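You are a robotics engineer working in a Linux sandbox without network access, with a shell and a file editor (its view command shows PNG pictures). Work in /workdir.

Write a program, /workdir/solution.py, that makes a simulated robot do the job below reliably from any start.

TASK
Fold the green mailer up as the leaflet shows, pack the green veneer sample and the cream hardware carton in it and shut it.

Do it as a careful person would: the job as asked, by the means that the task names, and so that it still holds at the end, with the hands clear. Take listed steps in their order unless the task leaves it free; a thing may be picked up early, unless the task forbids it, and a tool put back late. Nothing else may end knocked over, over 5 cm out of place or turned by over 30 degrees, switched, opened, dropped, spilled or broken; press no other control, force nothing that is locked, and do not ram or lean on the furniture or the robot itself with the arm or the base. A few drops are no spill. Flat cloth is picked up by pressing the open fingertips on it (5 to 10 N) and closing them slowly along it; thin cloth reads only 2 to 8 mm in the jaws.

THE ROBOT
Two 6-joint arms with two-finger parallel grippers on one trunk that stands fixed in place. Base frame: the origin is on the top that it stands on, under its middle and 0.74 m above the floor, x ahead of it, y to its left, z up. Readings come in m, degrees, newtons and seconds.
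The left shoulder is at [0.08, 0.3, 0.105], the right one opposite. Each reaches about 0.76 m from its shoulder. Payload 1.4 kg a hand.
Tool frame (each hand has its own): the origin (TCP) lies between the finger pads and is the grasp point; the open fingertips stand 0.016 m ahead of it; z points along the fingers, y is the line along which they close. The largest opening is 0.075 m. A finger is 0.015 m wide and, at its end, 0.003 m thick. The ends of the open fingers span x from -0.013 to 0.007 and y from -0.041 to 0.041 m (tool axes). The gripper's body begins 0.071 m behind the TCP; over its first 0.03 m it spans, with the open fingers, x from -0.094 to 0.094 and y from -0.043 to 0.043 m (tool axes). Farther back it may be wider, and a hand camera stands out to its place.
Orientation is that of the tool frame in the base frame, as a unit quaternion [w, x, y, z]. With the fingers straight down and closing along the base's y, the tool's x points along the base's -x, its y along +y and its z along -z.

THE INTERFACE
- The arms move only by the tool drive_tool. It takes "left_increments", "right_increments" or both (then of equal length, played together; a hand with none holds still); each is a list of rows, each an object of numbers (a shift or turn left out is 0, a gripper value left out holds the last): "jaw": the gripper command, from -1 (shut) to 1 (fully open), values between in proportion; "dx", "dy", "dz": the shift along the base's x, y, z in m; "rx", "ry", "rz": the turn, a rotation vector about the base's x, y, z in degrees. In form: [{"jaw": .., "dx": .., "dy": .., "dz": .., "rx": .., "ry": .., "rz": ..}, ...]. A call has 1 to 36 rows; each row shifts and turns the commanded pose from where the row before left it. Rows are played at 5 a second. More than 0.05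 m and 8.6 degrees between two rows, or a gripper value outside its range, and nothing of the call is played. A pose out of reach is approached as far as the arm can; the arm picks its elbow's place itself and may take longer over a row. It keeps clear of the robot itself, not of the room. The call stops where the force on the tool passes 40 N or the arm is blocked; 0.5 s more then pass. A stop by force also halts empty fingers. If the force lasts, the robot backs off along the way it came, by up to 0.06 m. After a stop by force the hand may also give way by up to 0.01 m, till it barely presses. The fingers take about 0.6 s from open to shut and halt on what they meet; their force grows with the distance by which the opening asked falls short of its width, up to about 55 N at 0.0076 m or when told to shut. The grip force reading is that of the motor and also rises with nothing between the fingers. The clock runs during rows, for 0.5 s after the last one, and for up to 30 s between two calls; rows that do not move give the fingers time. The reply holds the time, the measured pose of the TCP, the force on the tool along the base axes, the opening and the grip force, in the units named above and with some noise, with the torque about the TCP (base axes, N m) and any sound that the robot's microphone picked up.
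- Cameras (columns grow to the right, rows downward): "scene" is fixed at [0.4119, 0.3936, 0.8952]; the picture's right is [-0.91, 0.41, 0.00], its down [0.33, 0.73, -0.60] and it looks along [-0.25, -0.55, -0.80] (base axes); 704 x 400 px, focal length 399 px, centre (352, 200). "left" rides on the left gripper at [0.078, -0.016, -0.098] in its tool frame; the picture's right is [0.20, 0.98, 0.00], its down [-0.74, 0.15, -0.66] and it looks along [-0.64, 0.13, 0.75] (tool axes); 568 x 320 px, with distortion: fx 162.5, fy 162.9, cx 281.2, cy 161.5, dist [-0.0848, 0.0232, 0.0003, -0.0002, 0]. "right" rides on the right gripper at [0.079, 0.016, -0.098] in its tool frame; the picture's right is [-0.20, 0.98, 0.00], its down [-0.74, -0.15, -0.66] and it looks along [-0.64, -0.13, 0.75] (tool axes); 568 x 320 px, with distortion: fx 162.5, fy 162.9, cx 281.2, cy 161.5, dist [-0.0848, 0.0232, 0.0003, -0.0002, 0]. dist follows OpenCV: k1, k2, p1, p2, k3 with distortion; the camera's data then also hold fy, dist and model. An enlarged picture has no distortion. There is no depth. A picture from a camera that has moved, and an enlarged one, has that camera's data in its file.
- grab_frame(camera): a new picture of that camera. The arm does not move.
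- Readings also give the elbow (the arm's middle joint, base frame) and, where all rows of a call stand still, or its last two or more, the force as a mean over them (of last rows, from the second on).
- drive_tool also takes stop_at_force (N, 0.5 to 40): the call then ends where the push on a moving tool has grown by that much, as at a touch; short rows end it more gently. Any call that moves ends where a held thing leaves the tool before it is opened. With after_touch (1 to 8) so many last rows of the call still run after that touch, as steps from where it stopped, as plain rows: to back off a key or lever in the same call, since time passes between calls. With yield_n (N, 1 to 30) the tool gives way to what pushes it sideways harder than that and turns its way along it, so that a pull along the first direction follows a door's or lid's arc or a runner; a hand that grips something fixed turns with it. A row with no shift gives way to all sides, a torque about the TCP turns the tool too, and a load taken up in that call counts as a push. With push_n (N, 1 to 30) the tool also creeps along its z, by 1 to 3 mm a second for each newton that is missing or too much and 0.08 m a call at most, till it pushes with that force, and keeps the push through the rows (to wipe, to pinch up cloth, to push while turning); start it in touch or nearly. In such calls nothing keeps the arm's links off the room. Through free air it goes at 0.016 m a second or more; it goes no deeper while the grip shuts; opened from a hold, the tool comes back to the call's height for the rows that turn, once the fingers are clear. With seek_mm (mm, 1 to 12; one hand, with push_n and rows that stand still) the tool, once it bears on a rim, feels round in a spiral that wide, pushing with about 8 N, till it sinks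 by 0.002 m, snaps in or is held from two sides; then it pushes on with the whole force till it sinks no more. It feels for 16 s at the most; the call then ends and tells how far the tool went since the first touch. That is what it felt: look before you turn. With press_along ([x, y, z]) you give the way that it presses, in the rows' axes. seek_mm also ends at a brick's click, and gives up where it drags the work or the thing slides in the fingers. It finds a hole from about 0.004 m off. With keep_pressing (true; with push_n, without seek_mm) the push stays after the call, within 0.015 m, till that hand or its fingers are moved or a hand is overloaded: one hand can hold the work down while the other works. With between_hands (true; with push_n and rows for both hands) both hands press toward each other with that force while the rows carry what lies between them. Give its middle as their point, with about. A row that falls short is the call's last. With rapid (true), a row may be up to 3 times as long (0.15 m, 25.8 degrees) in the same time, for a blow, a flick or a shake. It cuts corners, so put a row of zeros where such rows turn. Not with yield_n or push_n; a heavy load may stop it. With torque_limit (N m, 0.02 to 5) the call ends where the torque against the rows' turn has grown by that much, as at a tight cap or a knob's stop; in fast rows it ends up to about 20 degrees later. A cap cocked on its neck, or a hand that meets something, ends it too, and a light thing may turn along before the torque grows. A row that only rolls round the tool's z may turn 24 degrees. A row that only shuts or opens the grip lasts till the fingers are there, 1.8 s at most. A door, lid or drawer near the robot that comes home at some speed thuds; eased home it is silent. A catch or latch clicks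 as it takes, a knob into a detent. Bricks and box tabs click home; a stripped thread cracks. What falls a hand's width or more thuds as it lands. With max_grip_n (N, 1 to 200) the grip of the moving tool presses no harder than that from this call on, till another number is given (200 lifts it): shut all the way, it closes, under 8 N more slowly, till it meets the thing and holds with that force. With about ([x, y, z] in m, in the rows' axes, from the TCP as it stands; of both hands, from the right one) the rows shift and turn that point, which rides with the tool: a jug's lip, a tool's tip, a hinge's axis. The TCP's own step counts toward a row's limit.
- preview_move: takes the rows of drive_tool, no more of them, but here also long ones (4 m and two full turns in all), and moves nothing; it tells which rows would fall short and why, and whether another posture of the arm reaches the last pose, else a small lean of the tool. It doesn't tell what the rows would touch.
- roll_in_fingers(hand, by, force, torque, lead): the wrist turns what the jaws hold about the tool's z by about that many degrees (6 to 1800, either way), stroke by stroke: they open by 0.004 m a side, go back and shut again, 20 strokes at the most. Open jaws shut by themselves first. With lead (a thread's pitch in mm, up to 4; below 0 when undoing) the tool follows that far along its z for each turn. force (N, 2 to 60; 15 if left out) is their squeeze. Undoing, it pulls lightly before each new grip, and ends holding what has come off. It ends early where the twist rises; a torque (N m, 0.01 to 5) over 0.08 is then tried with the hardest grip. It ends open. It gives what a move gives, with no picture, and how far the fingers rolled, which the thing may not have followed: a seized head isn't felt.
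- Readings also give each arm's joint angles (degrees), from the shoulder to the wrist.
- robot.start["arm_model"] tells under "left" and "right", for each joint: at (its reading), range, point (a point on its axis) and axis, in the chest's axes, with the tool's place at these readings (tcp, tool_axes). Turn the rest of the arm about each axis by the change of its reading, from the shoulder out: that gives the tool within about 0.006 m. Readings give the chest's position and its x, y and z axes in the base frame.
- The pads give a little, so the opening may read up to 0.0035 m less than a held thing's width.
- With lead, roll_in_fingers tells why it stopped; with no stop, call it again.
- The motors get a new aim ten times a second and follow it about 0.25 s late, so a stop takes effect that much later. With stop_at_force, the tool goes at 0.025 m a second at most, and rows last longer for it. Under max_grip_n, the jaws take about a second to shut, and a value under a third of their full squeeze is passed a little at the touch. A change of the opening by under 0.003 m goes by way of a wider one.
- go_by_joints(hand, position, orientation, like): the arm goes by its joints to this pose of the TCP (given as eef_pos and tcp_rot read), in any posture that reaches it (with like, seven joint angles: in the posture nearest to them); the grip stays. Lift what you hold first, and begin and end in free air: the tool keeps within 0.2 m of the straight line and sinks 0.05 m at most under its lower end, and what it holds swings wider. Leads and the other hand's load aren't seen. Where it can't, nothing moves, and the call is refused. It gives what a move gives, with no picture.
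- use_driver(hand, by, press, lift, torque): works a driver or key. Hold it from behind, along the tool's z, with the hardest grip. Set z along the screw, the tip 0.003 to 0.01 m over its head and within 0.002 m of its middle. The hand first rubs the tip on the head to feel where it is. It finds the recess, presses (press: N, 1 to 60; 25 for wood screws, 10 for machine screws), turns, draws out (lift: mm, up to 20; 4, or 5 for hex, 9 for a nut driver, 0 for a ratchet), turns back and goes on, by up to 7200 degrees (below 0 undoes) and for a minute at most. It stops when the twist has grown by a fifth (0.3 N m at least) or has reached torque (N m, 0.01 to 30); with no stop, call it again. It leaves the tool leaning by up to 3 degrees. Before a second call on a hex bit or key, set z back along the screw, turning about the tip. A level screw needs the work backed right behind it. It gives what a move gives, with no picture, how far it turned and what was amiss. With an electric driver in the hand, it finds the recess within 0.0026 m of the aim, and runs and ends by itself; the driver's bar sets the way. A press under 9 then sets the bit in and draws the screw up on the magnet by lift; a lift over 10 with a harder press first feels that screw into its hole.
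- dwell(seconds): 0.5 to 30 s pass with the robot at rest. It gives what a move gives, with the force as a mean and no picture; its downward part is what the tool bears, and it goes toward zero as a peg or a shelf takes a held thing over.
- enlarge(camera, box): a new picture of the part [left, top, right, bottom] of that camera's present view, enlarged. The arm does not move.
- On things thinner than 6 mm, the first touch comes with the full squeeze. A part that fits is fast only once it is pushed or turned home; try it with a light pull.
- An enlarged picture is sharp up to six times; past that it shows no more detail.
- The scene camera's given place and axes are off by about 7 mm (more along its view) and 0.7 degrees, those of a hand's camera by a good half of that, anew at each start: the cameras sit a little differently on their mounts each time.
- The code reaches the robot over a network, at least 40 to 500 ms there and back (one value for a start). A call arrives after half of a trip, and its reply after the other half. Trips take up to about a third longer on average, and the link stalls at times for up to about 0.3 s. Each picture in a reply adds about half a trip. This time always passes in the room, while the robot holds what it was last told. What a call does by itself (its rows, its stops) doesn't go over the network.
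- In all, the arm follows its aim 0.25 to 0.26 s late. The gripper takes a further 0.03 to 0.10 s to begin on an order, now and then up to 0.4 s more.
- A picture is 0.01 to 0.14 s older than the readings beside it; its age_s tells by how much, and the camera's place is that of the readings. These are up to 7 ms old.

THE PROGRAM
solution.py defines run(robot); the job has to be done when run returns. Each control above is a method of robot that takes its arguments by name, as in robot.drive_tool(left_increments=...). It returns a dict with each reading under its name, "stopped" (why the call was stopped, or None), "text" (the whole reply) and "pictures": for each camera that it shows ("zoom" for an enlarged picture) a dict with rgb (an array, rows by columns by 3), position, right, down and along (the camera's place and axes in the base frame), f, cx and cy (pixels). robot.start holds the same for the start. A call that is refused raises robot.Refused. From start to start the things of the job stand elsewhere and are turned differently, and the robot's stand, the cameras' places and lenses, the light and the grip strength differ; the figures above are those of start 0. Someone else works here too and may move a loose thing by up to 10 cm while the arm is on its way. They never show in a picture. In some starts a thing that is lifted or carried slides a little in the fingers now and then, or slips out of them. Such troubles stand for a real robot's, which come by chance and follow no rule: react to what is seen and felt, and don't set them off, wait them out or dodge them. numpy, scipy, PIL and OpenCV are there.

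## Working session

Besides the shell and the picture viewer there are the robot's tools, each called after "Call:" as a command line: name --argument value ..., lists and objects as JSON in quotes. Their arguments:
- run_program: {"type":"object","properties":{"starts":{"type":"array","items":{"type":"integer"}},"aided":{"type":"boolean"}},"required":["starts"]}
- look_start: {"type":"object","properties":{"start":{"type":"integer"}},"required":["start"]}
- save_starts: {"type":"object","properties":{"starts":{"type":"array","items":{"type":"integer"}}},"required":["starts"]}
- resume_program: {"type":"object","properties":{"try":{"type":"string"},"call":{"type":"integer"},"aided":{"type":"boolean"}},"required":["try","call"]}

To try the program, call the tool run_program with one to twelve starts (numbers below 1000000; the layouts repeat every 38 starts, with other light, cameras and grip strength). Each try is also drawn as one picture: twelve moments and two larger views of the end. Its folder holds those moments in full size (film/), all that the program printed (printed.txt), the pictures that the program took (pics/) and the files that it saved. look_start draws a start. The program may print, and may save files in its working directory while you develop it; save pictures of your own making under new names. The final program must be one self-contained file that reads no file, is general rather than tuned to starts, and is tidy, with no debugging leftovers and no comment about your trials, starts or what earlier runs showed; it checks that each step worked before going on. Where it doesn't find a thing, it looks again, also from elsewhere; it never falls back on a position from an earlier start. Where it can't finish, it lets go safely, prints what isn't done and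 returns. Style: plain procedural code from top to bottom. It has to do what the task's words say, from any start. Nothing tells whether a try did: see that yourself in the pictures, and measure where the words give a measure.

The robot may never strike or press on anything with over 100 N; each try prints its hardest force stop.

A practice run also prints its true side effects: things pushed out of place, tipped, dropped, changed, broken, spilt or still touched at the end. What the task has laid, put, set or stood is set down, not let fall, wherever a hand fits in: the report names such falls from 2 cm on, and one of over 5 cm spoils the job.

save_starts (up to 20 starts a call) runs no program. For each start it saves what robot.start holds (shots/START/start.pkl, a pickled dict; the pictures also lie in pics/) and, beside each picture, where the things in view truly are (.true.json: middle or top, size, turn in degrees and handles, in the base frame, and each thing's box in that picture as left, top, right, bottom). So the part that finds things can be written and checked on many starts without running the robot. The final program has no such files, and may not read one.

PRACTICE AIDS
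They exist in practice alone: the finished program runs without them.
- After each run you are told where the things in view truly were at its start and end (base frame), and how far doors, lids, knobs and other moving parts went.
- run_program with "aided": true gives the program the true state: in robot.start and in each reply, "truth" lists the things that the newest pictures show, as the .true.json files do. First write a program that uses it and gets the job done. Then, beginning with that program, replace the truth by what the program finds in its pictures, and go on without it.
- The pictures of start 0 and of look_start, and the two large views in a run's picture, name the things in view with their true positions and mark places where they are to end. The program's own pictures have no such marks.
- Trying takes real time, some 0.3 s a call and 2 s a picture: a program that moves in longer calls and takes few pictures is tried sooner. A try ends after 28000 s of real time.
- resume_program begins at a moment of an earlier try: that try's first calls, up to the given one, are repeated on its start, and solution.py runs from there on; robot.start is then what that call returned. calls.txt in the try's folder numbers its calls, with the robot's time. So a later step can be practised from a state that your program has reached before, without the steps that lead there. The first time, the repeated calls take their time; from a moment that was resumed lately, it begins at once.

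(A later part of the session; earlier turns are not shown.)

```bash
cd /workdir && python3 -c "
from PIL import Image
for k in (18,30):
    ims=[Image.open(f'shots/{i}/pics/000_scene.png').resize((528,300)) for i in range(k,min(k+12,40))]
    W=Image.new('RGB',(528*3,1200))
    for j,im in enumerate(ims): W.paste(im,((j%3)*528,(j//3)*300))
    W.save(f'tmp/m{k}.png')
"
cat > tmp/lay.py <<'E'
import json, numpy as np
for i in range(40):
    T={}
    for c in ('scene','left','right'):
        for x in json.load(open(f'shots/{i}/pics/000_{c}.true.json'))['things']: T[x['name']]=x
    f=lambda n:(T[n]['centre'][:2],T[n]['yaw']) if n in T else None
    print(i,'M',f('green mailer'),'V',f('green veneer sample'),'C',f('cream hardware carton'),'L',f('leaflet'),[n for n in T if 'mailer' not in n and n not in('green veneer sample','cream hardware carton','leaflet')])
for i in (7,9):
    T={x['name']:x for x in json.load(open(f'shots/{i}/pics/000_scene.true.json'))['things']}
    m=T['green mailer']; a=np.radians(m['yaw']); R=np.array([[np.cos(a),np.sin(a),0],[-np.sin(a),np.cos(a),0],[0,0,1]])
    for n,x in T.items():
        if 'pivot' in x:
            g=lambda p:np.round(R@(np.array(p)-m['centre']),4)
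            print(n[13:],'c',g(x['centre']),'piv',g(x['pivot']),'ax',np.round(R@x['axis'],2),[g(h) for h in x.get('handles',[])],x['shut_open'])
E
python3 tmp/lay.py; python3 -c "import mujoco; print(mujoco.__version__)"; pip list 2>/dev/null; which gcc g++ cc clang rustc
```

```text
0 M ([0.224, -0.156], 63.0) V ([0.037, -0.489], 52.0) C ([0.269, 0.15], -154.0) L None []
1 M ([0.195, -0.099], 83.0) V ([0.081, -0.494], 94.0) C ([0.093, 0.128], 59.0) L None []
2 M ([0.264, 0.195], 115.0) V ([0.274, -0.167], -130.0) C ([0.192, 0.609], -129.0) L None []
3 M ([0.244, -0.379], -10.0) V ([0.132, 0.093], -126.0) C ([0.575, -0.309], -67.0) L ([0.492, -0.003], -45.0) []
4 M ([0.228, -0.221], 127.0) V ([0.059, -0.673], 70.0) C ([0.199, 0.119], 112.0) L None []
5 M ([0.226, -0.077], 98.0) V ([0.245, -0.503], -52.0) C ([0.066, 0.125], -150.0) L None []
6 M ([0.275, -0.36], -12.0) V ([0.165, 0.16], -63.0) C ([0.555, -0.418], 20.0) L None []
7 M ([0.165, -0.179], -14.0) V ([0.0, 0.168], -25.0) C ([0.455, -0.31], 107.0) L ([0.522, -0.041], -49.0) []
8 M ([0.231, -0.314], 92.0) V ([0.041, -0.616], -70.0) C ([0.122, 0.172], -130.0) L None []
9 M ([0.23, -0.164], -157.0) V ([0.022, -0.559], 25.0) C ([0.233, 0.091], 161.0) L None []
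10 M ([0.251, -0.143], 79.0) V ([0.121, -0.561], -66.0) C ([0.072, 0.109], 37.0) L None []
11 M ([0.249, -0.355], -47.0) V ([0.239, 0.107], 3.0) C ([0.571, -0.411], 75.0) L None []
12 M ([0.296, -0.371], -30.0) V ([0.148, 0.008], 57.0) C ([0.579, -0.592], 75.0) L ([0.448, 0.032], -39.0) []
13 M ([0.232, -0.247], 100.0) V ([0.052, -0.66], 60.0) C ([0.09, 0.098], 122.0) L None []
14 M ([0.178, -0.039], 23.0) V ([0.149, 0.438], 139.0) C ([0.173, -0.382], 143.0) L ([0.519, 0.05], -90.0) []
15 M ([0.238, -0.322], -41.0) V ([0.117, -0.025], 31.0) C ([0.532, -0.378], 154.0) L None []
16 M ([0.222, -0.151], 102.0) V ([0.04, -0.478], 167.0) C ([0.016, 0.163], -76.0) L None []
17 M ([0.301, 0.198], 56.0) V ([0.368, -0.073], 56.0) C ([0.021, 0.551], -160.0) L None []
18 M ([0.223, -0.175], 94.0) V ([0.074, -0.481], 42.0) C ([0.038, 0.133], -153.0) L None []
19 M ([0.196, 0.212], 97.0) V ([0.142, -0.175], -59.0) C ([0.019, 0.497], 141.0) L None []
20 M ([0.249, -0.15], 82.0) V ([0.2, -0.476], -27.0) C ([0.003, 0.111], 27.0) L None []
21 M ([0.234, 0.199], 106.0) V ([0.158, -0.056], -103.0) C ([0.043, 0.47], -25.0) L None []
22 M ([0.233, -0.297], 90.0) V ([0.051, -0.54], 70.0) C ([0.19, 0.076], 3.0) L None []
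23 M ([0.237, -0.145], 79.0) V ([0.039, -0.449], 41.0) C ([0.056, 0.147], -107.0) L None []
24 M ([0.169, -0.11], 57.0) V ([0.207, -0.512], -55.0) C ([0.017, 0.154], 14.0) L None []
25 M ([0.24, 0.27], -146.0) V ([0.583, 0.35], -120.0) C ([0.071, -0.1], 74.0) L ([0.47, -0.04], -135.0) []
26 M ([0.246, -0.018], 49.0) V ([0.312, -0.277], -155.0) C ([0.254, 0.339], 5.0) L None []
27 M ([0.234, -0.292], -37.0) V ([0.132, 0.125], -51.0) C ([0.58, -0.474], -55.0) L ([0.508, -0.013], -42.0) []
28 M ([0.212, -0.203], 79.0) V ([0.037, -0.57], -27.0) C ([0.19, 0.08], 113.0) L None []
29 M ([0.199, 0.148], 116.0) V ([0.172, -0.171], -71.0) C ([0.158, 0.495], -5.0) L None []
30 M ([0.21, 0.204], 73.0) V ([0.082, -0.135], 63.0) C ([0.069, 0.485], 68.0) L None []
31 M ([0.237, 0.281], 88.0) V ([0.093, -0.118], 162.0) C ([0.059, 0.525], 177.0) L None []
32 M ([0.211, -0.147], 102.0) V ([0.1, -0.493], -87.0) C ([0.269, 0.149], -29.0) L None []
33 M ([0.341, -0.239], 68.0) V ([0.081, -0.637], -35.0) C ([0.124, -0.012], 82.0) L None []
34 M ([0.225, -0.179], 74.0) V ([0.101, -0.622], 65.0) C ([0.129, 0.117], 53.0) L None []
35 M ([0.209, 0.126], 101.0) V ([0.189, -0.174], -122.0) C ([0.09, 0.465], -30.0) L None []
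36 M ([0.282, -0.205], 69.0) V ([0.109, -0.647], 31.0) C ([0.173, 0.097], 154.0) L None []
37 M ([0.236, -0.37], -35.0) V ([0.214, -0.043], 22.0) C ([0.568, -0.326], -171.0) L ([0.566, -0.071], -43.0) []
38 M ([0.224, -0.156], 63.0) V ([0.037, -0.489], 52.0) C ([0.269, 0.15], -154.0) L None []
39 M ([0.195, -0.099], 83.0) V ([0.081, -0.494], 94.0) C ([0.093, 0.128], 59.0) L None []
right inner wall c [ 0.1962 -0.0016  0.    ] piv [ 0.1661 -0.0008  0.    ] ax [-0.01 -1.    0.  ] [array([ 0.2188, -0.0011,  0.    ])] [90.0, 0.0]
right wall top c [ 0.163  -0.0006  0.    ] piv [ 0.1598 -0.0003  0.    ] ax [-0.01 -1.    0.  ] [] [90.0, 0.0]
right outer wall c [ 0.129  -0.0008  0.    ] piv [ 0.099  -0.0001  0.    ] ax [-0.01 -1.    0.  ] [] [90.0, 0.0]
right front ear c [ 0.1195 -0.0867  0.    ] piv [ 0.0953 -0.0886  0.    ] ax [-0.01 -1.    0.  ] [array([ 0.1392, -0.0828,  0.    ])] [90.0, 0.0]
tuck flap c [0.0016 0.2539 0.    ] piv [0.0011 0.227  0.    ] ax [ 1.   -0.01  0.  ] [array([0.0019, 0.2736, 0.    ])] [90.0, 0.0]
right back ear c [0.1211 0.0848 0.    ] piv [0.0959 0.0868 0.    ] ax [-0.01 -1.    0.  ] [array([0.1405, 0.0814, 0.    ])] [90.0, 0.0]
front wall c [-0.0001 -0.0866  0.    ] piv [-0.0003 -0.0568  0.    ] ax [-1.    0.01  0.  ] [] [90.0, 0.0]
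right lid wing c [0.1105 0.1729 0.    ] piv [0.0884 0.1704 0.    ] ax [-0.01 -1.    0.  ] [array([0.1325, 0.1835, 0.    ])] [90.0, 0.0]
lid c [0.0013 0.1724 0.    ] piv [0.0006 0.1176 0.    ] ax [ 1.   -0.01  0.  ] [] [90.0, 0.0]
back wall c [0.001  0.0868 0.    ] piv [0.0003 0.0568 0.    ] ax [ 1.   -0.01  0.  ] [] [90.0, 0.0]
left lid wing c [-0.1083  0.174   0.    ] piv [-0.086   0.1713  0.    ] ax [0.01 1.   0.  ] [array([-0.1296,  0.1851,  0.    ])] [90.0, 0.0]
left lid wing c [-0.1098  0.1737  0.    ] piv [-0.0873  0.1707  0.    ] ax [0. 1. 0.] [array([-0.1312,  0.185 ,  0.    ])] [90.0, 0.0]
left back ear c [-0.12    0.0857  0.    ] piv [-0.0951  0.0882  0.    ] ax [0. 1. 0.] [array([-0.14  ,  0.0822,  0.    ])] [90.0, 0.0]
lid c [-0.0005  0.1729  0.    ] piv [-1.000e-04  1.174e-01  0.000e+00] ax [ 1. -0.  0.] [] [90.0, 0.0]
tuck flap c [-0.0006  0.2545  0.    ] piv [-0.0003  0.2272  0.    ] ax [ 1. -0.  0.] [array([-0.    ,  0.2738,  0.    ])] [90.0, 0.0]
back wall c [-0.      0.0869  0.    ] piv [0.0001 0.0565 0.    ] ax [ 1. -0.  0.] [] [90.0, 0.0]
left outer wall c [-0.1291  0.0005  0.    ] piv [-0.0986  0.0006  0.    ] ax [0. 1. 0.] [] [90.0, 0.0]
left wall top c [-0.1631 -0.0003  0.    ] piv [-0.1595  0.0004  0.    ] ax [0. 1. 0.] [] [90.0, 0.0]
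left inner wall c [-0.1967 -0.0002  0.    ] piv [-1.662e-01 -1.000e-04  0.000e+00] ax [0. 1. 0.] [array([-0.2182,  0.0003,  0.    ])] [90.0, 0.0]
right lid wing c [0.1093 0.173  0.    ] piv [0.0866 0.1707 0.    ] ax [-0. -1.  0.] [array([0.1305, 0.1847, 0.    ])] [90.0, 0.0]
right back ear c [0.1201 0.0859 0.    ] piv [0.0949 0.0879 0.    ] ax [-0. -1.  0.] [array([0.1392, 0.0822, 0.    ])] [90.0, 0.0]
left front ear c [-0.1201 -0.0859  0.    ] piv [-0.0949 -0.0879  0.    ] ax [0. 1. 0.] [array([-0.1401, -0.0818,  0.    ])] [90.0, 0.0]
front wall c [ 0.     -0.0869  0.    ] piv [-0.0001 -0.0565  0.    ] ax [-1.  0.  0.] [] [90.0, 0.0]
3.10.0which: no gcc in (/usr/local/sbin:/usr/local/bin:/usr/sbin:/usr/bin:/sbin:/bin)
which: no g++ in (/usr/local/sbin:/usr/local/bin:/usr/sbin:/usr/bin:/sbin:/bin)
which: no cc in (/usr/local/sbin:/usr/local/bin:/usr/sbin:/usr/bin:/sbin:/bin)
which: no clang in (/usr/local/sbin:/usr/local/bin:/usr/sbin:/usr/bin:/sbin:/bin)
which: no rustc in (/usr/local/sbin:/usr/local/bin:/usr/sbin:/usr/bin:/sbin:/bin)
```

View /workdir/tmp/m18.png

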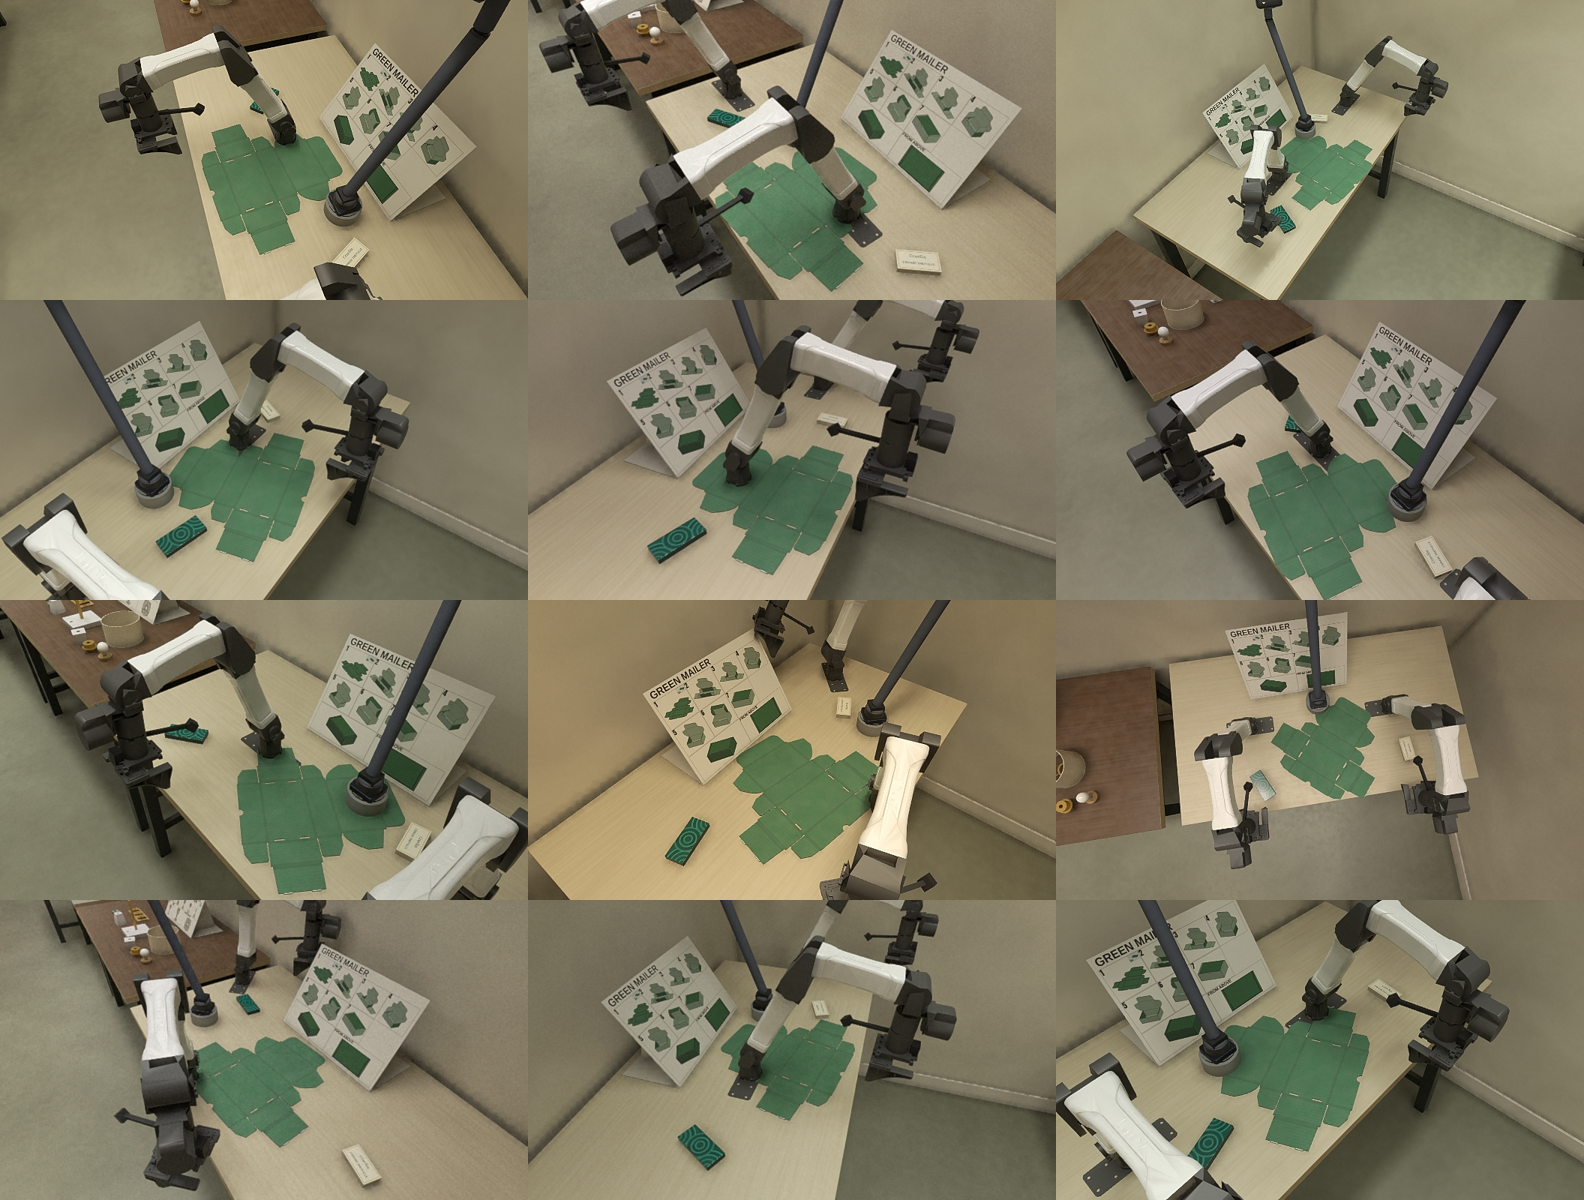

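View /workdir/tmp/m30.png

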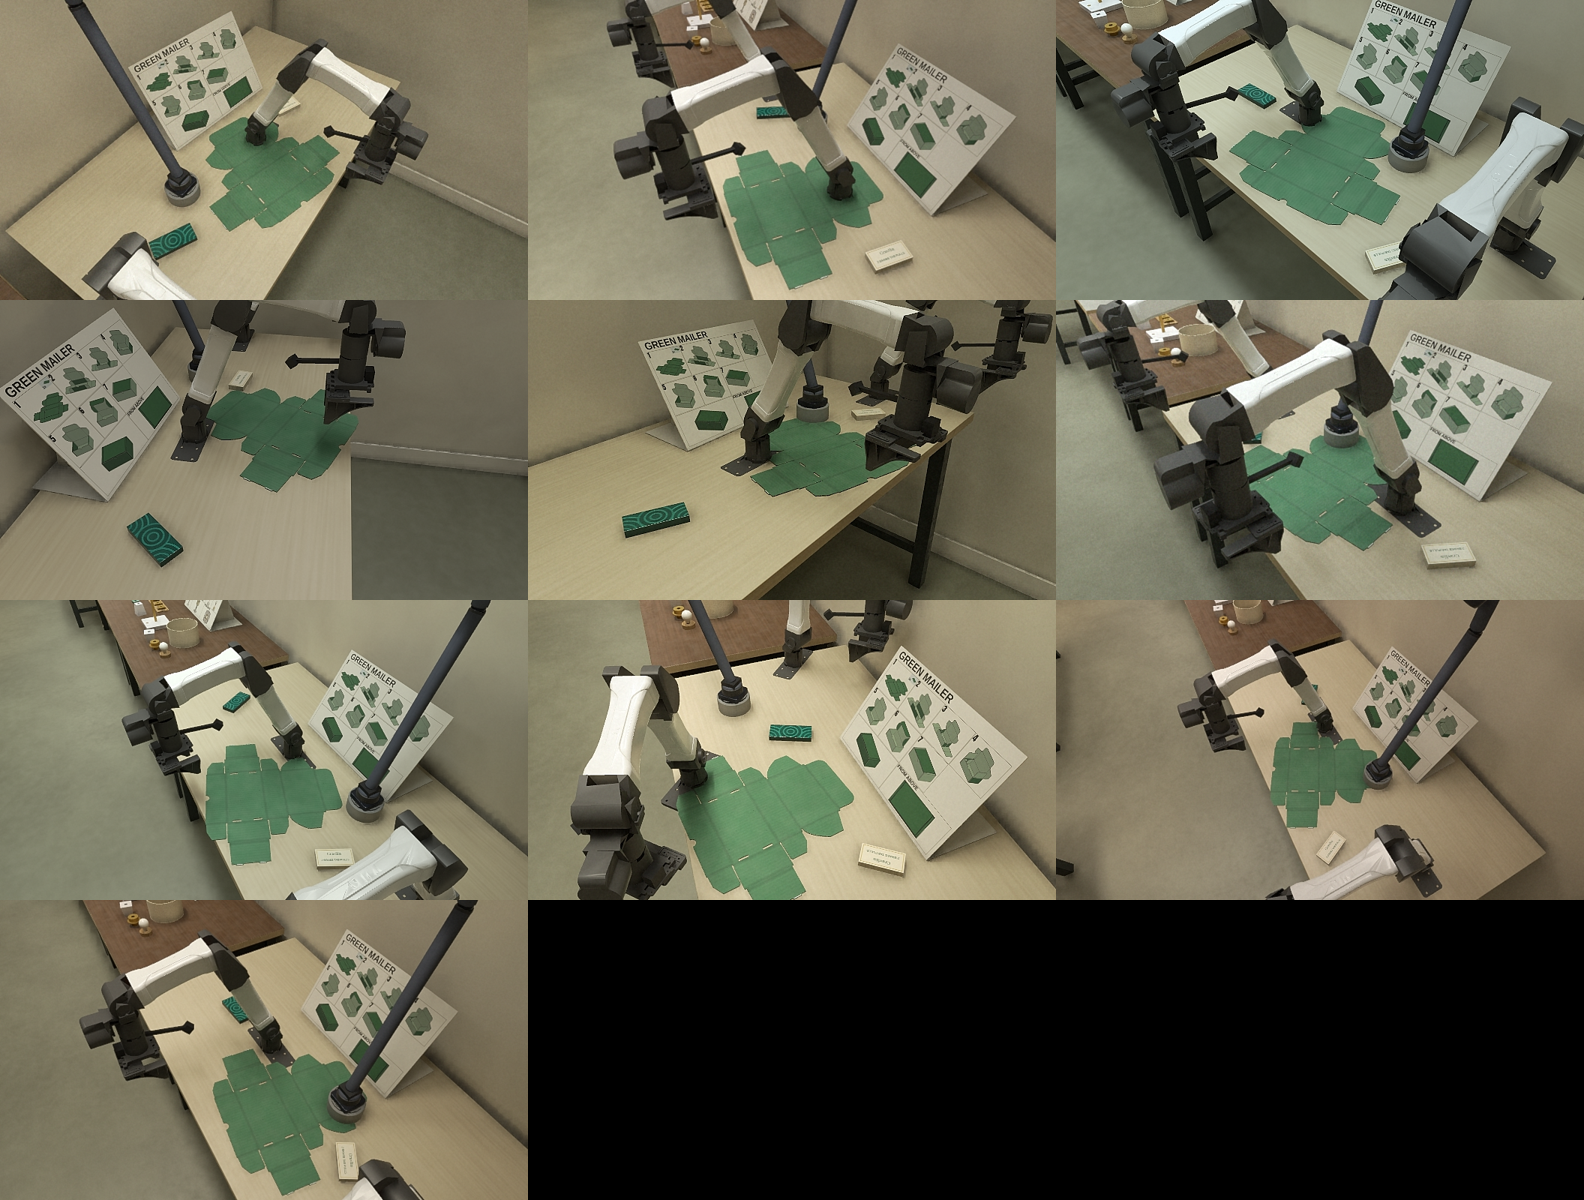

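```bash
cd /workdir && cat > solution.py <<'E'
import numpy as np, time
from PIL import Image
def run(robot):
    boxes={'all':[0,0,260,280],'a':[10,90,110,190],'b':[60,70,160,170],'c':[100,50,180,130],'d':[130,30,210,110],'e':[60,150,150,230],'f':[95,110,175,190],'g':[140,80,220,160],'h':[120,165,200,245],'i':[165,105,245,185],'m':[260,100,490,270]}
    for k,b in boxes.items():
        r=robot.enlarge(camera='scene',box=b)
        p=r['pictures']['zoom']
        print(k,p['rgb'].shape,{a:v for a,v in p.items() if a!='rgb'})
        Image.fromarray(p['rgb']).save(f'z_{k}.png')
    print(r.keys()); print(r['text'])
    r=robot.drive_tool(left_increments=[{'dz':0.02}]*3)
    print(r.keys(), r['pictures'].keys()); print(r['text'])
    r=robot.preview_move(left_increments=[{'dx':0.2}]*3)
    print(r.keys()); print(r['text'])
    r=robot.grab_frame(camera='left')
    print(r.keys()); print(r['text'])
    r=robot.dwell(seconds=0.5)
    print(r.keys()); print(r['text']); print(r.get('truth'))
E
```

```text
(no output)
```

Call:
run_program --starts '[33]' --aided true

```text
start 33: the program ran to its end; ended at 8 s after 15 calls; force stops 0; side effects: none; picture: runs/003_start33/film.png
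truly, at the start (base frame, m): green mailer middle [0.341, -0.239, 0.002], turned 68.0 degrees; green veneer sample middle [0.081, -0.637, 0.008], turned -35.0 degrees; green mailer inside top [0.337, -0.237, 0.003], turned 68.0 degrees; cream hardware carton middle [0.124, -0.012, 0.009], turned 82.0 degrees; green mailer front wall middle [0.421, -0.271, 0.002], turned to 0.0 degrees (shut 90.0, open 0.0); green mailer left front ear middle [0.375, -0.382, 0.002], turned to -0.0 degrees (shut 90.0, open 0.0); green mailer left outer wall middle [0.292, -0.358, 0.002], turned to -0.0 degrees (shut 90.0, open 0.0); green mailer left wall top middle [0.28, -0.39, 0.002], turned to 0.0 degrees (shut 90.0, open 0.0); green mailer right front ear middle [0.465, -0.16, 0.002], turned to -0.0 degrees (shut 90.0, open 0.0); green mailer back wall middle [0.26, -0.206, 0.002], turned to -0.0 degrees (shut 90.0, open 0.0); green mailer right outer wall middle [0.389, -0.119, 0.002], turned to -0.0 degrees (shut 90.0, open 0.0); green mailer left inner wall middle [0.267, -0.421, 0.002], turned to 0.0 degrees (shut 90.0, open 0.0); green mailer left back ear middle [0.216, -0.318, 0.002], turned to 0.0 degrees (shut 90.0, open 0.0); green mailer right wall top middle [0.402, -0.088, 0.002], turned to 0.0 degrees (shut 90.0, open 0.0); green mailer right back ear middle [0.306, -0.095, 0.002], turned to 0.0 degrees (shut 90.0, open 0.0); green mailer right inner wall middle [0.414, -0.057, 0.002], turned to 0.0 degrees (shut 90.0, open 0.0)
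truly, at the end (base frame, m): green mailer middle [0.341, -0.239, 0.002], turned 68.0 degrees; green veneer sample middle [0.081, -0.637, 0.008], turned -35.0 degrees; green mailer inside top [0.337, -0.237, 0.003], turned 68.0 degrees; cream hardware carton middle [0.124, -0.012, 0.009], turned 82.0 degrees; green mailer front wall middle [0.421, -0.271, 0.002], turned to 0.0 degrees (shut 90.0, open 0.0); green mailer left front ear middle [0.375, -0.382, 0.002], turned to -0.0 degrees (shut 90.0, open 0.0); green mailer left outer wall middle [0.292, -0.358, 0.002], turned to -0.0 degrees (shut 90.0, open 0.0); green mailer left wall top middle [0.28, -0.39, 0.002], turned to 0.0 degrees (shut 90.0, open 0.0); green mailer right front ear middle [0.465, -0.16, 0.002], turned to -0.0 degrees (shut 90.0, open 0.0); green mailer back wall middle [0.26, -0.206, 0.002], turned to -0.0 degrees (shut 90.0, open 0.0); green mailer right outer wall middle [0.389, -0.119, 0.002], turned to -0.0 degrees (shut 90.0, open 0.0); green mailer left inner wall middle [0.267, -0.421, 0.002], turned to 0.0 degrees (shut 90.0, open 0.0); green mailer left back ear middle [0.216, -0.318, 0.002], turned to 0.0 degrees (shut 90.0, open 0.0); green mailer right wall top middle [0.402, -0.088, 0.002], turned to 0.0 degrees (shut 90.0, open 0.0); green mailer right back ear middle [0.306, -0.095, 0.002], turned to 0.0 degrees (shut 90.0, open 0.0); green mailer right inner wall middle [0.414, -0.057, 0.002], turned to 0.0 degrees (shut 90.0, open 0.0)
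truly, parts that move: green mailer front wall turns from 90 (shut) to 0 (open) degrees: 0 at the start, 0 to 0 on the way, 0 at the end; green mailer left front ear turns from 90 (shut) to 0 (open) degrees: -0 at the start, -0 to -0 on the way, -0 at the end; green mailer left outer wall turns from 90 (shut) to 0 (open) degrees: -0 at the start, -0 to -0 on the way, -0 at the end; green mailer left wall top turns from 90 (shut) to 0 (open) degrees: 0 at the start, 0 to 0 on the way, 0 at the end; green mailer right front ear turns from 90 (shut) to 0 (open) degrees: -0 at the start, -0 to -0 on the way, -0 at the end; green mailer back wall turns from 90 (shut) to 0 (open) degrees: -0 at the start, -0 to -0 on the way, -0 at the end; green mailer right outer wall turns from 90 (shut) to 0 (open) degrees: -0 at the start, -0 to -0 on the way, -0 at the end; green mailer left inner wall turns from 90 (shut) to 0 (open) degrees: 0 at the start, 0 to 0 on the way, 0 at the end
ailer front wall', 'centre': [0.421, -0.271, 0.002], 'moves': 'turns', 'axis': [-0.37, -0.93, 0.0], 'pivot': [0.393, -0.26, 0.002], 'now': 0.0, 'shut_open': [90.0, 0.0]}, {'name': 'green mailer left front ear', 'centre': [0.375, -0.382, 0.002], 'handles': [[0.364, -0.399, 0.002]], 'moves': 'turns', 'axis': [-0.93, 0.37, 0.0], 'pivot': [0.387, -0.36, 0.002], 'now': -0.0, 'shut_open': [90.0, 0.0]}, {'name': 'green mailer left outer wall', 'centre': [0.292, -0.358, 0.002], 'moves': 'turns', 'axis': [-0.93, 0.37, 0.0], 'pivot': [0.304, -0.33, 0.002], 'now': -0.0, 'shut_open': [90.0, 0.0]}, {'name': 'green mailer left wall top', 'centre': [0.28, -0.39, 0.002], 'moves': 'turns', 'axis': [-0.93, 0.37, 0.0], 'pivot': [0.281, -0.386, 0.002], 'now': 0.0, 'shut_open': [90.0, 0.0]}, {'name': 'green mailer right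 front ear', 'centre': [0.465, -0.16, 0.002], 'handles': [[0.469, -0.14, 0.002]], 'moves': 'turns', 'axis': [0.93, -0.37, 0.0], 'pivot': [0.458, -0.184, 0.002], 'now': -0.0, 'shut_open': [90.0, 0.0]}, {'name': 'green mailer back wall', 'centre': [0.26, -0.206, 0.002], 'moves': 'turns', 'axis': [0.37, 0.93, 0.0], 'pivot': [0.288, -0.218, 0.002], 'now': -0.0, 'shut_open': [90.0, 0.0]}, {'name': 'green mailer right outer wall', 'centre': [0.389, -0.119, 0.002], 'moves': 'turns', 'axis': [0.93, -0.37, 0.0], 'pivot': [0.378, -0.148, 0.002], 'now': -0.0, 'shut_open': [90.0, 0.0]}, {'name': 'green mailer left inner wall', 'centre': [0.267, -0.421, 0.002], 'handles': [[0.259, -0.441, 0.002]], 'moves': 'turns', 'axis': [-0.93, 0.37, 0.0], 'pivot': [0.279, -0.393, 0.002], 'now': 0.0, 'shut_open': [90.0, 0.0]}, {'name': 'green mailer left back ear', 'centre': [0.216, -0.318, 0.002], 'handles': [[0.213, -0.337, 0.002]], 'moves': 'turns', 'axis': [-0.93, 0.37, 0.0], 'pivot': [0.224, -0.294, 0.002], 'now': 0.0, 'shut_open': [90.0, 0.0]}, {'name': 'green mailer right wall top', 'centre': [0.402, -0.088, 0.002], 'moves': 'turns', 'axis': [0.93, -0.37, 0.0], 'pivot': [0.4, -0.091, 0.002], 'now': 0.0, 'shut_open': [90.0, 0.0]}, {'name': 'green mailer right back ear', 'centre': [0.306, -0.095, 0.002], 'handles': [[0.317, -0.079, 0.002]], 'moves': 'turns', 'axis': [0.93, -0.37, 0.0], 'pivot': [0.295, -0.118, 0.002], 'now': 0.0, 'shut_open': [90.0, 0.0]}, {'name': 'green mailer right inner wall', 'centre': [0.414, -0.057, 0.002], 'handles': [[0.423, -0.036, 0.002]], 'moves': 'turns', 'axis': [0.93, -0.37, 0.0], 'pivot': [0.403, -0.085, 0.002], 'now': 0.0, 'shut_open': [90.0, 0.0]}]
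```

```bash
cd /workdir && ls -R runs/003_start33 | head -70; cut -c1-400 runs/003_start33/printed.txt | head -90; cat runs/003_start33/calls.txt | cut -c1-200
```

```text
runs/003_start33:
calls.txt
film
film.png
pics
printed.txt
solution.py
z_a.png
z_all.png
z_b.png
z_c.png
z_d.png
z_e.png
z_f.png
z_g.png
z_h.png
z_i.png
z_m.png

runs/003_start33/film:
00_0s.png
01_0s.png
02_0s.png
03_6s.png
04_6s.png
05_6s.png
06_6s.png
07_6s.png
08_6s.png
09_8s.png
10_8s.png
11_8s.png

runs/003_start33/pics:
000_left.json
000_left.png
000_right.json
000_right.png
000_scene.json
000_scene.png
001_zoom.json
001_zoom.png
002_zoom.json
002_zoom.png
003_zoom.json
003_zoom.png
004_zoom.json
004_zoom.png
005_zoom.json
005_zoom.png
006_zoom.json
006_zoom.png
007_zoom.json
007_zoom.png
008_zoom.json
008_zoom.png
009_zoom.json
009_zoom.png
010_zoom.json
010_zoom.png
011_zoom.json
011_zoom.png
015_left.json
015_left.png
all (400, 704, 3) {'position': array([ 0.372 , -1.0514,  0.6404]), 'right': array([0.9856, 0.1691, 0.    ]), 'down': array([ 0.1096, -0.6391, -0.7613]), 'along': array([-0.1287,  0.7503, -0.6484]), 'f': 728.0, 'cx': 502.9, 'cy': 285.7, 'age_s': 0.089}
a (400, 704, 3) {'position': array([ 0.372 , -1.0514,  0.6404]), 'right': array([0.9856, 0.1691, 0.    ]), 'down': array([ 0.1096, -0.6391, -0.7613]), 'along': array([-0.1287,  0.7503, -0.6484]), 'f': 2038.5, 'cx': 1408.0, 'cy': 440.0, 'age_s': 0.107}
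b (400, 704, 3) {'position': array([ 0.372 , -1.0514,  0.6404]), 'right': array([0.9856, 0.1691, 0.    ]), 'down': array([ 0.1096, -0.6391, -0.7613]), 'along': array([-0.1287,  0.7503, -0.6484]), 'f': 2038.5, 'cx': 1320.0, 'cy': 520.0, 'age_s': 0.099}
c (400, 704, 3) {'position': array([ 0.372 , -1.0514,  0.6404]), 'right': array([0.9856, 0.1691, 0.    ]), 'down': array([ 0.1096, -0.6391, -0.7613]), 'along': array([-0.1287,  0.7503, -0.6484]), 'f': 2548.1, 'cx': 1412.0, 'cy': 750.0, 'age_s': 0.104}
d (400, 704, 3) {'position': array([ 0.372 , -1.0514,  0.6404]), 'right': array([0.9856, 0.1691, 0.    ]), 'down': array([ 0.1096, -0.6391, -0.7613]), 'along': array([-0.1287,  0.7503, -0.6484]), 'f': 2548.1, 'cx': 1262.0, 'cy': 850.0, 'age_s': 0.096}
e (400, 704, 3) {'position': array([ 0.372 , -1.0514,  0.6404]), 'right': array([0.9856, 0.1691, 0.    ]), 'down': array([ 0.1096, -0.6391, -0.7613]), 'along': array([-0.1287,  0.7503, -0.6484]), 'f': 2548.1, 'cx': 1587.0, 'cy': 250.0, 'age_s': 0.097}
f (400, 704, 3) {'position': array([ 0.372 , -1.0514,  0.6404]), 'right': array([0.9856, 0.1691, 0.    ]), 'down': array([ 0.1096, -0.6391, -0.7613]), 'along': array([-0.1287,  0.7503, -0.6484]), 'f': 2548.1, 'cx': 1437.0, 'cy': 450.0, 'age_s': 0.079}
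g (400, 704, 3) {'position': array([ 0.372 , -1.0514,  0.6404]), 'right': array([0.9856, 0.1691, 0.    ]), 'down': array([ 0.1096, -0.6391, -0.7613]), 'along': array([-0.1287,  0.7503, -0.6484]), 'f': 2548.1, 'cx': 1212.0, 'cy': 600.0, 'age_s': 0.081}
h (400, 704, 3) {'position': array([ 0.372 , -1.0514,  0.6404]), 'right': array([0.9856, 0.1691, 0.    ]), 'down': array([ 0.1096, -0.6391, -0.7613]), 'along': array([-0.1287,  0.7503, -0.6484]), 'f': 2548.1, 'cx': 1312.0, 'cy': 175.0, 'age_s': 0.106}
i (400, 704, 3) {'position': array([ 0.372 , -1.0514,  0.6404]), 'right': array([0.9856, 0.1691, 0.    ]), 'down': array([ 0.1096, -0.6391, -0.7613]), 'along': array([-0.1287,  0.7503, -0.6484]), 'f': 2548.1, 'cx': 1087.0, 'cy': 475.0, 'age_s': 0.094}
m (400, 704, 3) {'position': array([ 0.372 , -1.0514,  0.6404]), 'right': array([0.9856, 0.1691, 0.    ]), 'down': array([ 0.1096, -0.6391, -0.7613]), 'along': array([-0.1287,  0.7503, -0.6484]), 'f': 1199.1, 'cx': 297.9, 'cy': 235.3, 'age_s': 0.082}
dict_keys(['stopped', 'text', '2.35 times; it has an f, cx and cy of its own', 'truth', 'pictures'])
2.35 times; it has an f, cx and cy of its own
dict_keys(['stopped', 'text', 'time', 'left_eef_pos', 'left_tcp_rot', 'left_contact_force', 'left_moment', 'left_width', 'left_grip_force', 'left_joint angles', 'left_elbow', 'left hand out of reach, approached as far as the arm can', 'right_eef_pos', 'right_tcp_rot', 'right_contact_force', 'right_moment', 'right_width', 'right_grip_force', 'right_joint angles', 'right_elbow', "left joints allow a
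time: 6.3
left_eef_pos: [0.3975, 0.2961, 0.1476]
left_tcp_rot: [-0.009, 0.001, 1.0, -0.002]
left_contact_force: [-0.7, -0.3, 0.2]
left_moment: [0.02, 0.01, 0.02]
left_width: 0.075
left_grip_force: 0.2
left_joint angles: [0.5, 26.5, 0.0, 66.8, 87.7, 89.7, 0.4]
left_elbow: [0.1981, 0.2991, 0.3409]
left hand out of reach, approached as far as the arm can: row 2 (row 2: joint 4 at its end (1 is at the shoulder); short by 0.021 m and 0.0 degrees)
right_eef_pos: [0.3967, -0.2972, 0.1247]
right_tcp_rot: [-0.016, 0.001, 1.0, 0.002]
right_contact_force: [0.4, -0.7, 1.0]
right_moment: [0.01, -0.02, -0.03]
right_width: 0.075
right_grip_force: 0.1
right_joint angles: [0.4, 26.4, 0.0, 72.3, 83.2, 89.8, 0.5]
right_elbow: [0.198, -0.299, 0.3409]
left joints allow a turn about the tool's z of: [120.0, -120.0]
chest position: [0.0, -0.0001, 0.105]
chest axes: [[1.0, 0.0, 0.0], [0.0, 1.0, 0.0], [0.0, 0.0, 1.0]]
dict_keys(['stopped', 'text', 'left hand would fall short', 'truth', 'pictures'])
left hand would fall short: row 1, 2, 3 (row 1: joint 4 at its end (1 is at the shoulder); short by 0.196 m and 0.0 degrees; no clear posture reaches the last pose from here)
dict_keys(['stopped', 'text', 'taken', 'truth', 'pictures'])
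taken
dict_keys(['stopped', 'text', 'time', 'left_eef_pos', 'left_tcp_rot', 'left_contact_force', 'left_mean force', 'left_moment', 'left_width', 'left_grip_force', 'left_joint angles', 'left_elbow', 'right_eef_pos', 'right_tcp_rot', 'right_contact_force', 'right_mean force', 'right_moment', 'right_width', 'right_grip_force', 'right_joint angles', 'right_elbow', 'chest position', 'chest axes', 'truth', 
time: 8.1
left_eef_pos: [0.3976, 0.2961, 0.1476]
left_tcp_rot: [-0.009, 0.001, 1.0, -0.002]
left_contact_force: [0.2, -0.6, 0.1]
left_mean force: [-0.44, 0.05, -0.59]
left_moment: [0.02, -0.01, 0.0]
left_width: 0.075
left_grip_force: 0.1
left_joint angles: [0.5, 26.5, 0.0, 66.8, 87.7, 89.7, 0.4]
left_elbow: [0.1981, 0.2991, 0.3409]
right_eef_pos: [0.3967, -0.2972, 0.1247]
right_tcp_rot: [-0.016, 0.001, 1.0, 0.002]
right_contact_force: [-0.1, 0.6, -0.2]
right_mean force: [-0.04, 0.02, 0.2]
right_moment: [-0.03, -0.01, 0.02]
right_width: 0.075
right_grip_force: 0.0
right_joint angles: [0.4, 26.4, 0.0, 72.3, 83.2, 89.8, 0.5]
right_elbow: [0.198, -0.299, 0.3409]
chest position: [0.0, -0.0001, 0.105]
chest axes: [[1.0, 0.0, 0.0], [0.0, 1.0, 0.0], [0.0, 0.0, 1.0]]
[{'name': 'green mailer', 'centre': [0.341, -0.239, 0.002], 'size': [0.196, 0.113, 0.003], 'yaw': 68.0, 'tilt': 0, 'foot_top_z': [0.0, 0.003]}, {'name': 'green veneer sample', 'centre': [0.081, -0.637, 0.008], 'size': [0.12, 0.052, 0.016], 'yaw': -35.0, 'tilt': 0, 'foot_top_z': [0.0, 0.016]}, {'name': 'green mailer inside', 'top': [0.337, -0.237, 0.003], 'size': [0.152, 0.086], 'yaw': 68.0}, {'nam
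1 0.1 s enlarge
2 0.7 s enlarge
3 1.1 s enlarge
4 1.6 s enlarge
5 2.0 s enlarge
6 2.5 s enlarge
7 2.9 s enlarge
8 3.4 s enlarge
9 3.9 s enlarge
10 4.4 s enlarge
11 4.8 s enlarge
12 6.3 s drive_tool
13 6.5 s preview_move
14 6.7 s grab_frame
15 8.1 s dwell
```

```bash
cd /workdir && python3 -c "
import cv2, numpy as np
d='runs/003_start33/'
ims=[cv2.imread(d+f'z_{k}.png') for k in 'abcdefghi']
out=[]
for im in ims:
    M=cv2.getRotationMatrix2D((352,200),-35,1.25); M[:,2]+=np.array([250-352,250-200])
    out.append(cv2.warpAffine(im,M,(500,500),flags=cv2.INTER_CUBIC))
W=np.vstack([np.hstack(out[i:i+3]) for i in (0,3,6)])
W=np.clip(W*1.5,0,255).astype(np.uint8)
cv2.imwrite('tmp/leaf.png',W)
"
```

```text
(no output)
```

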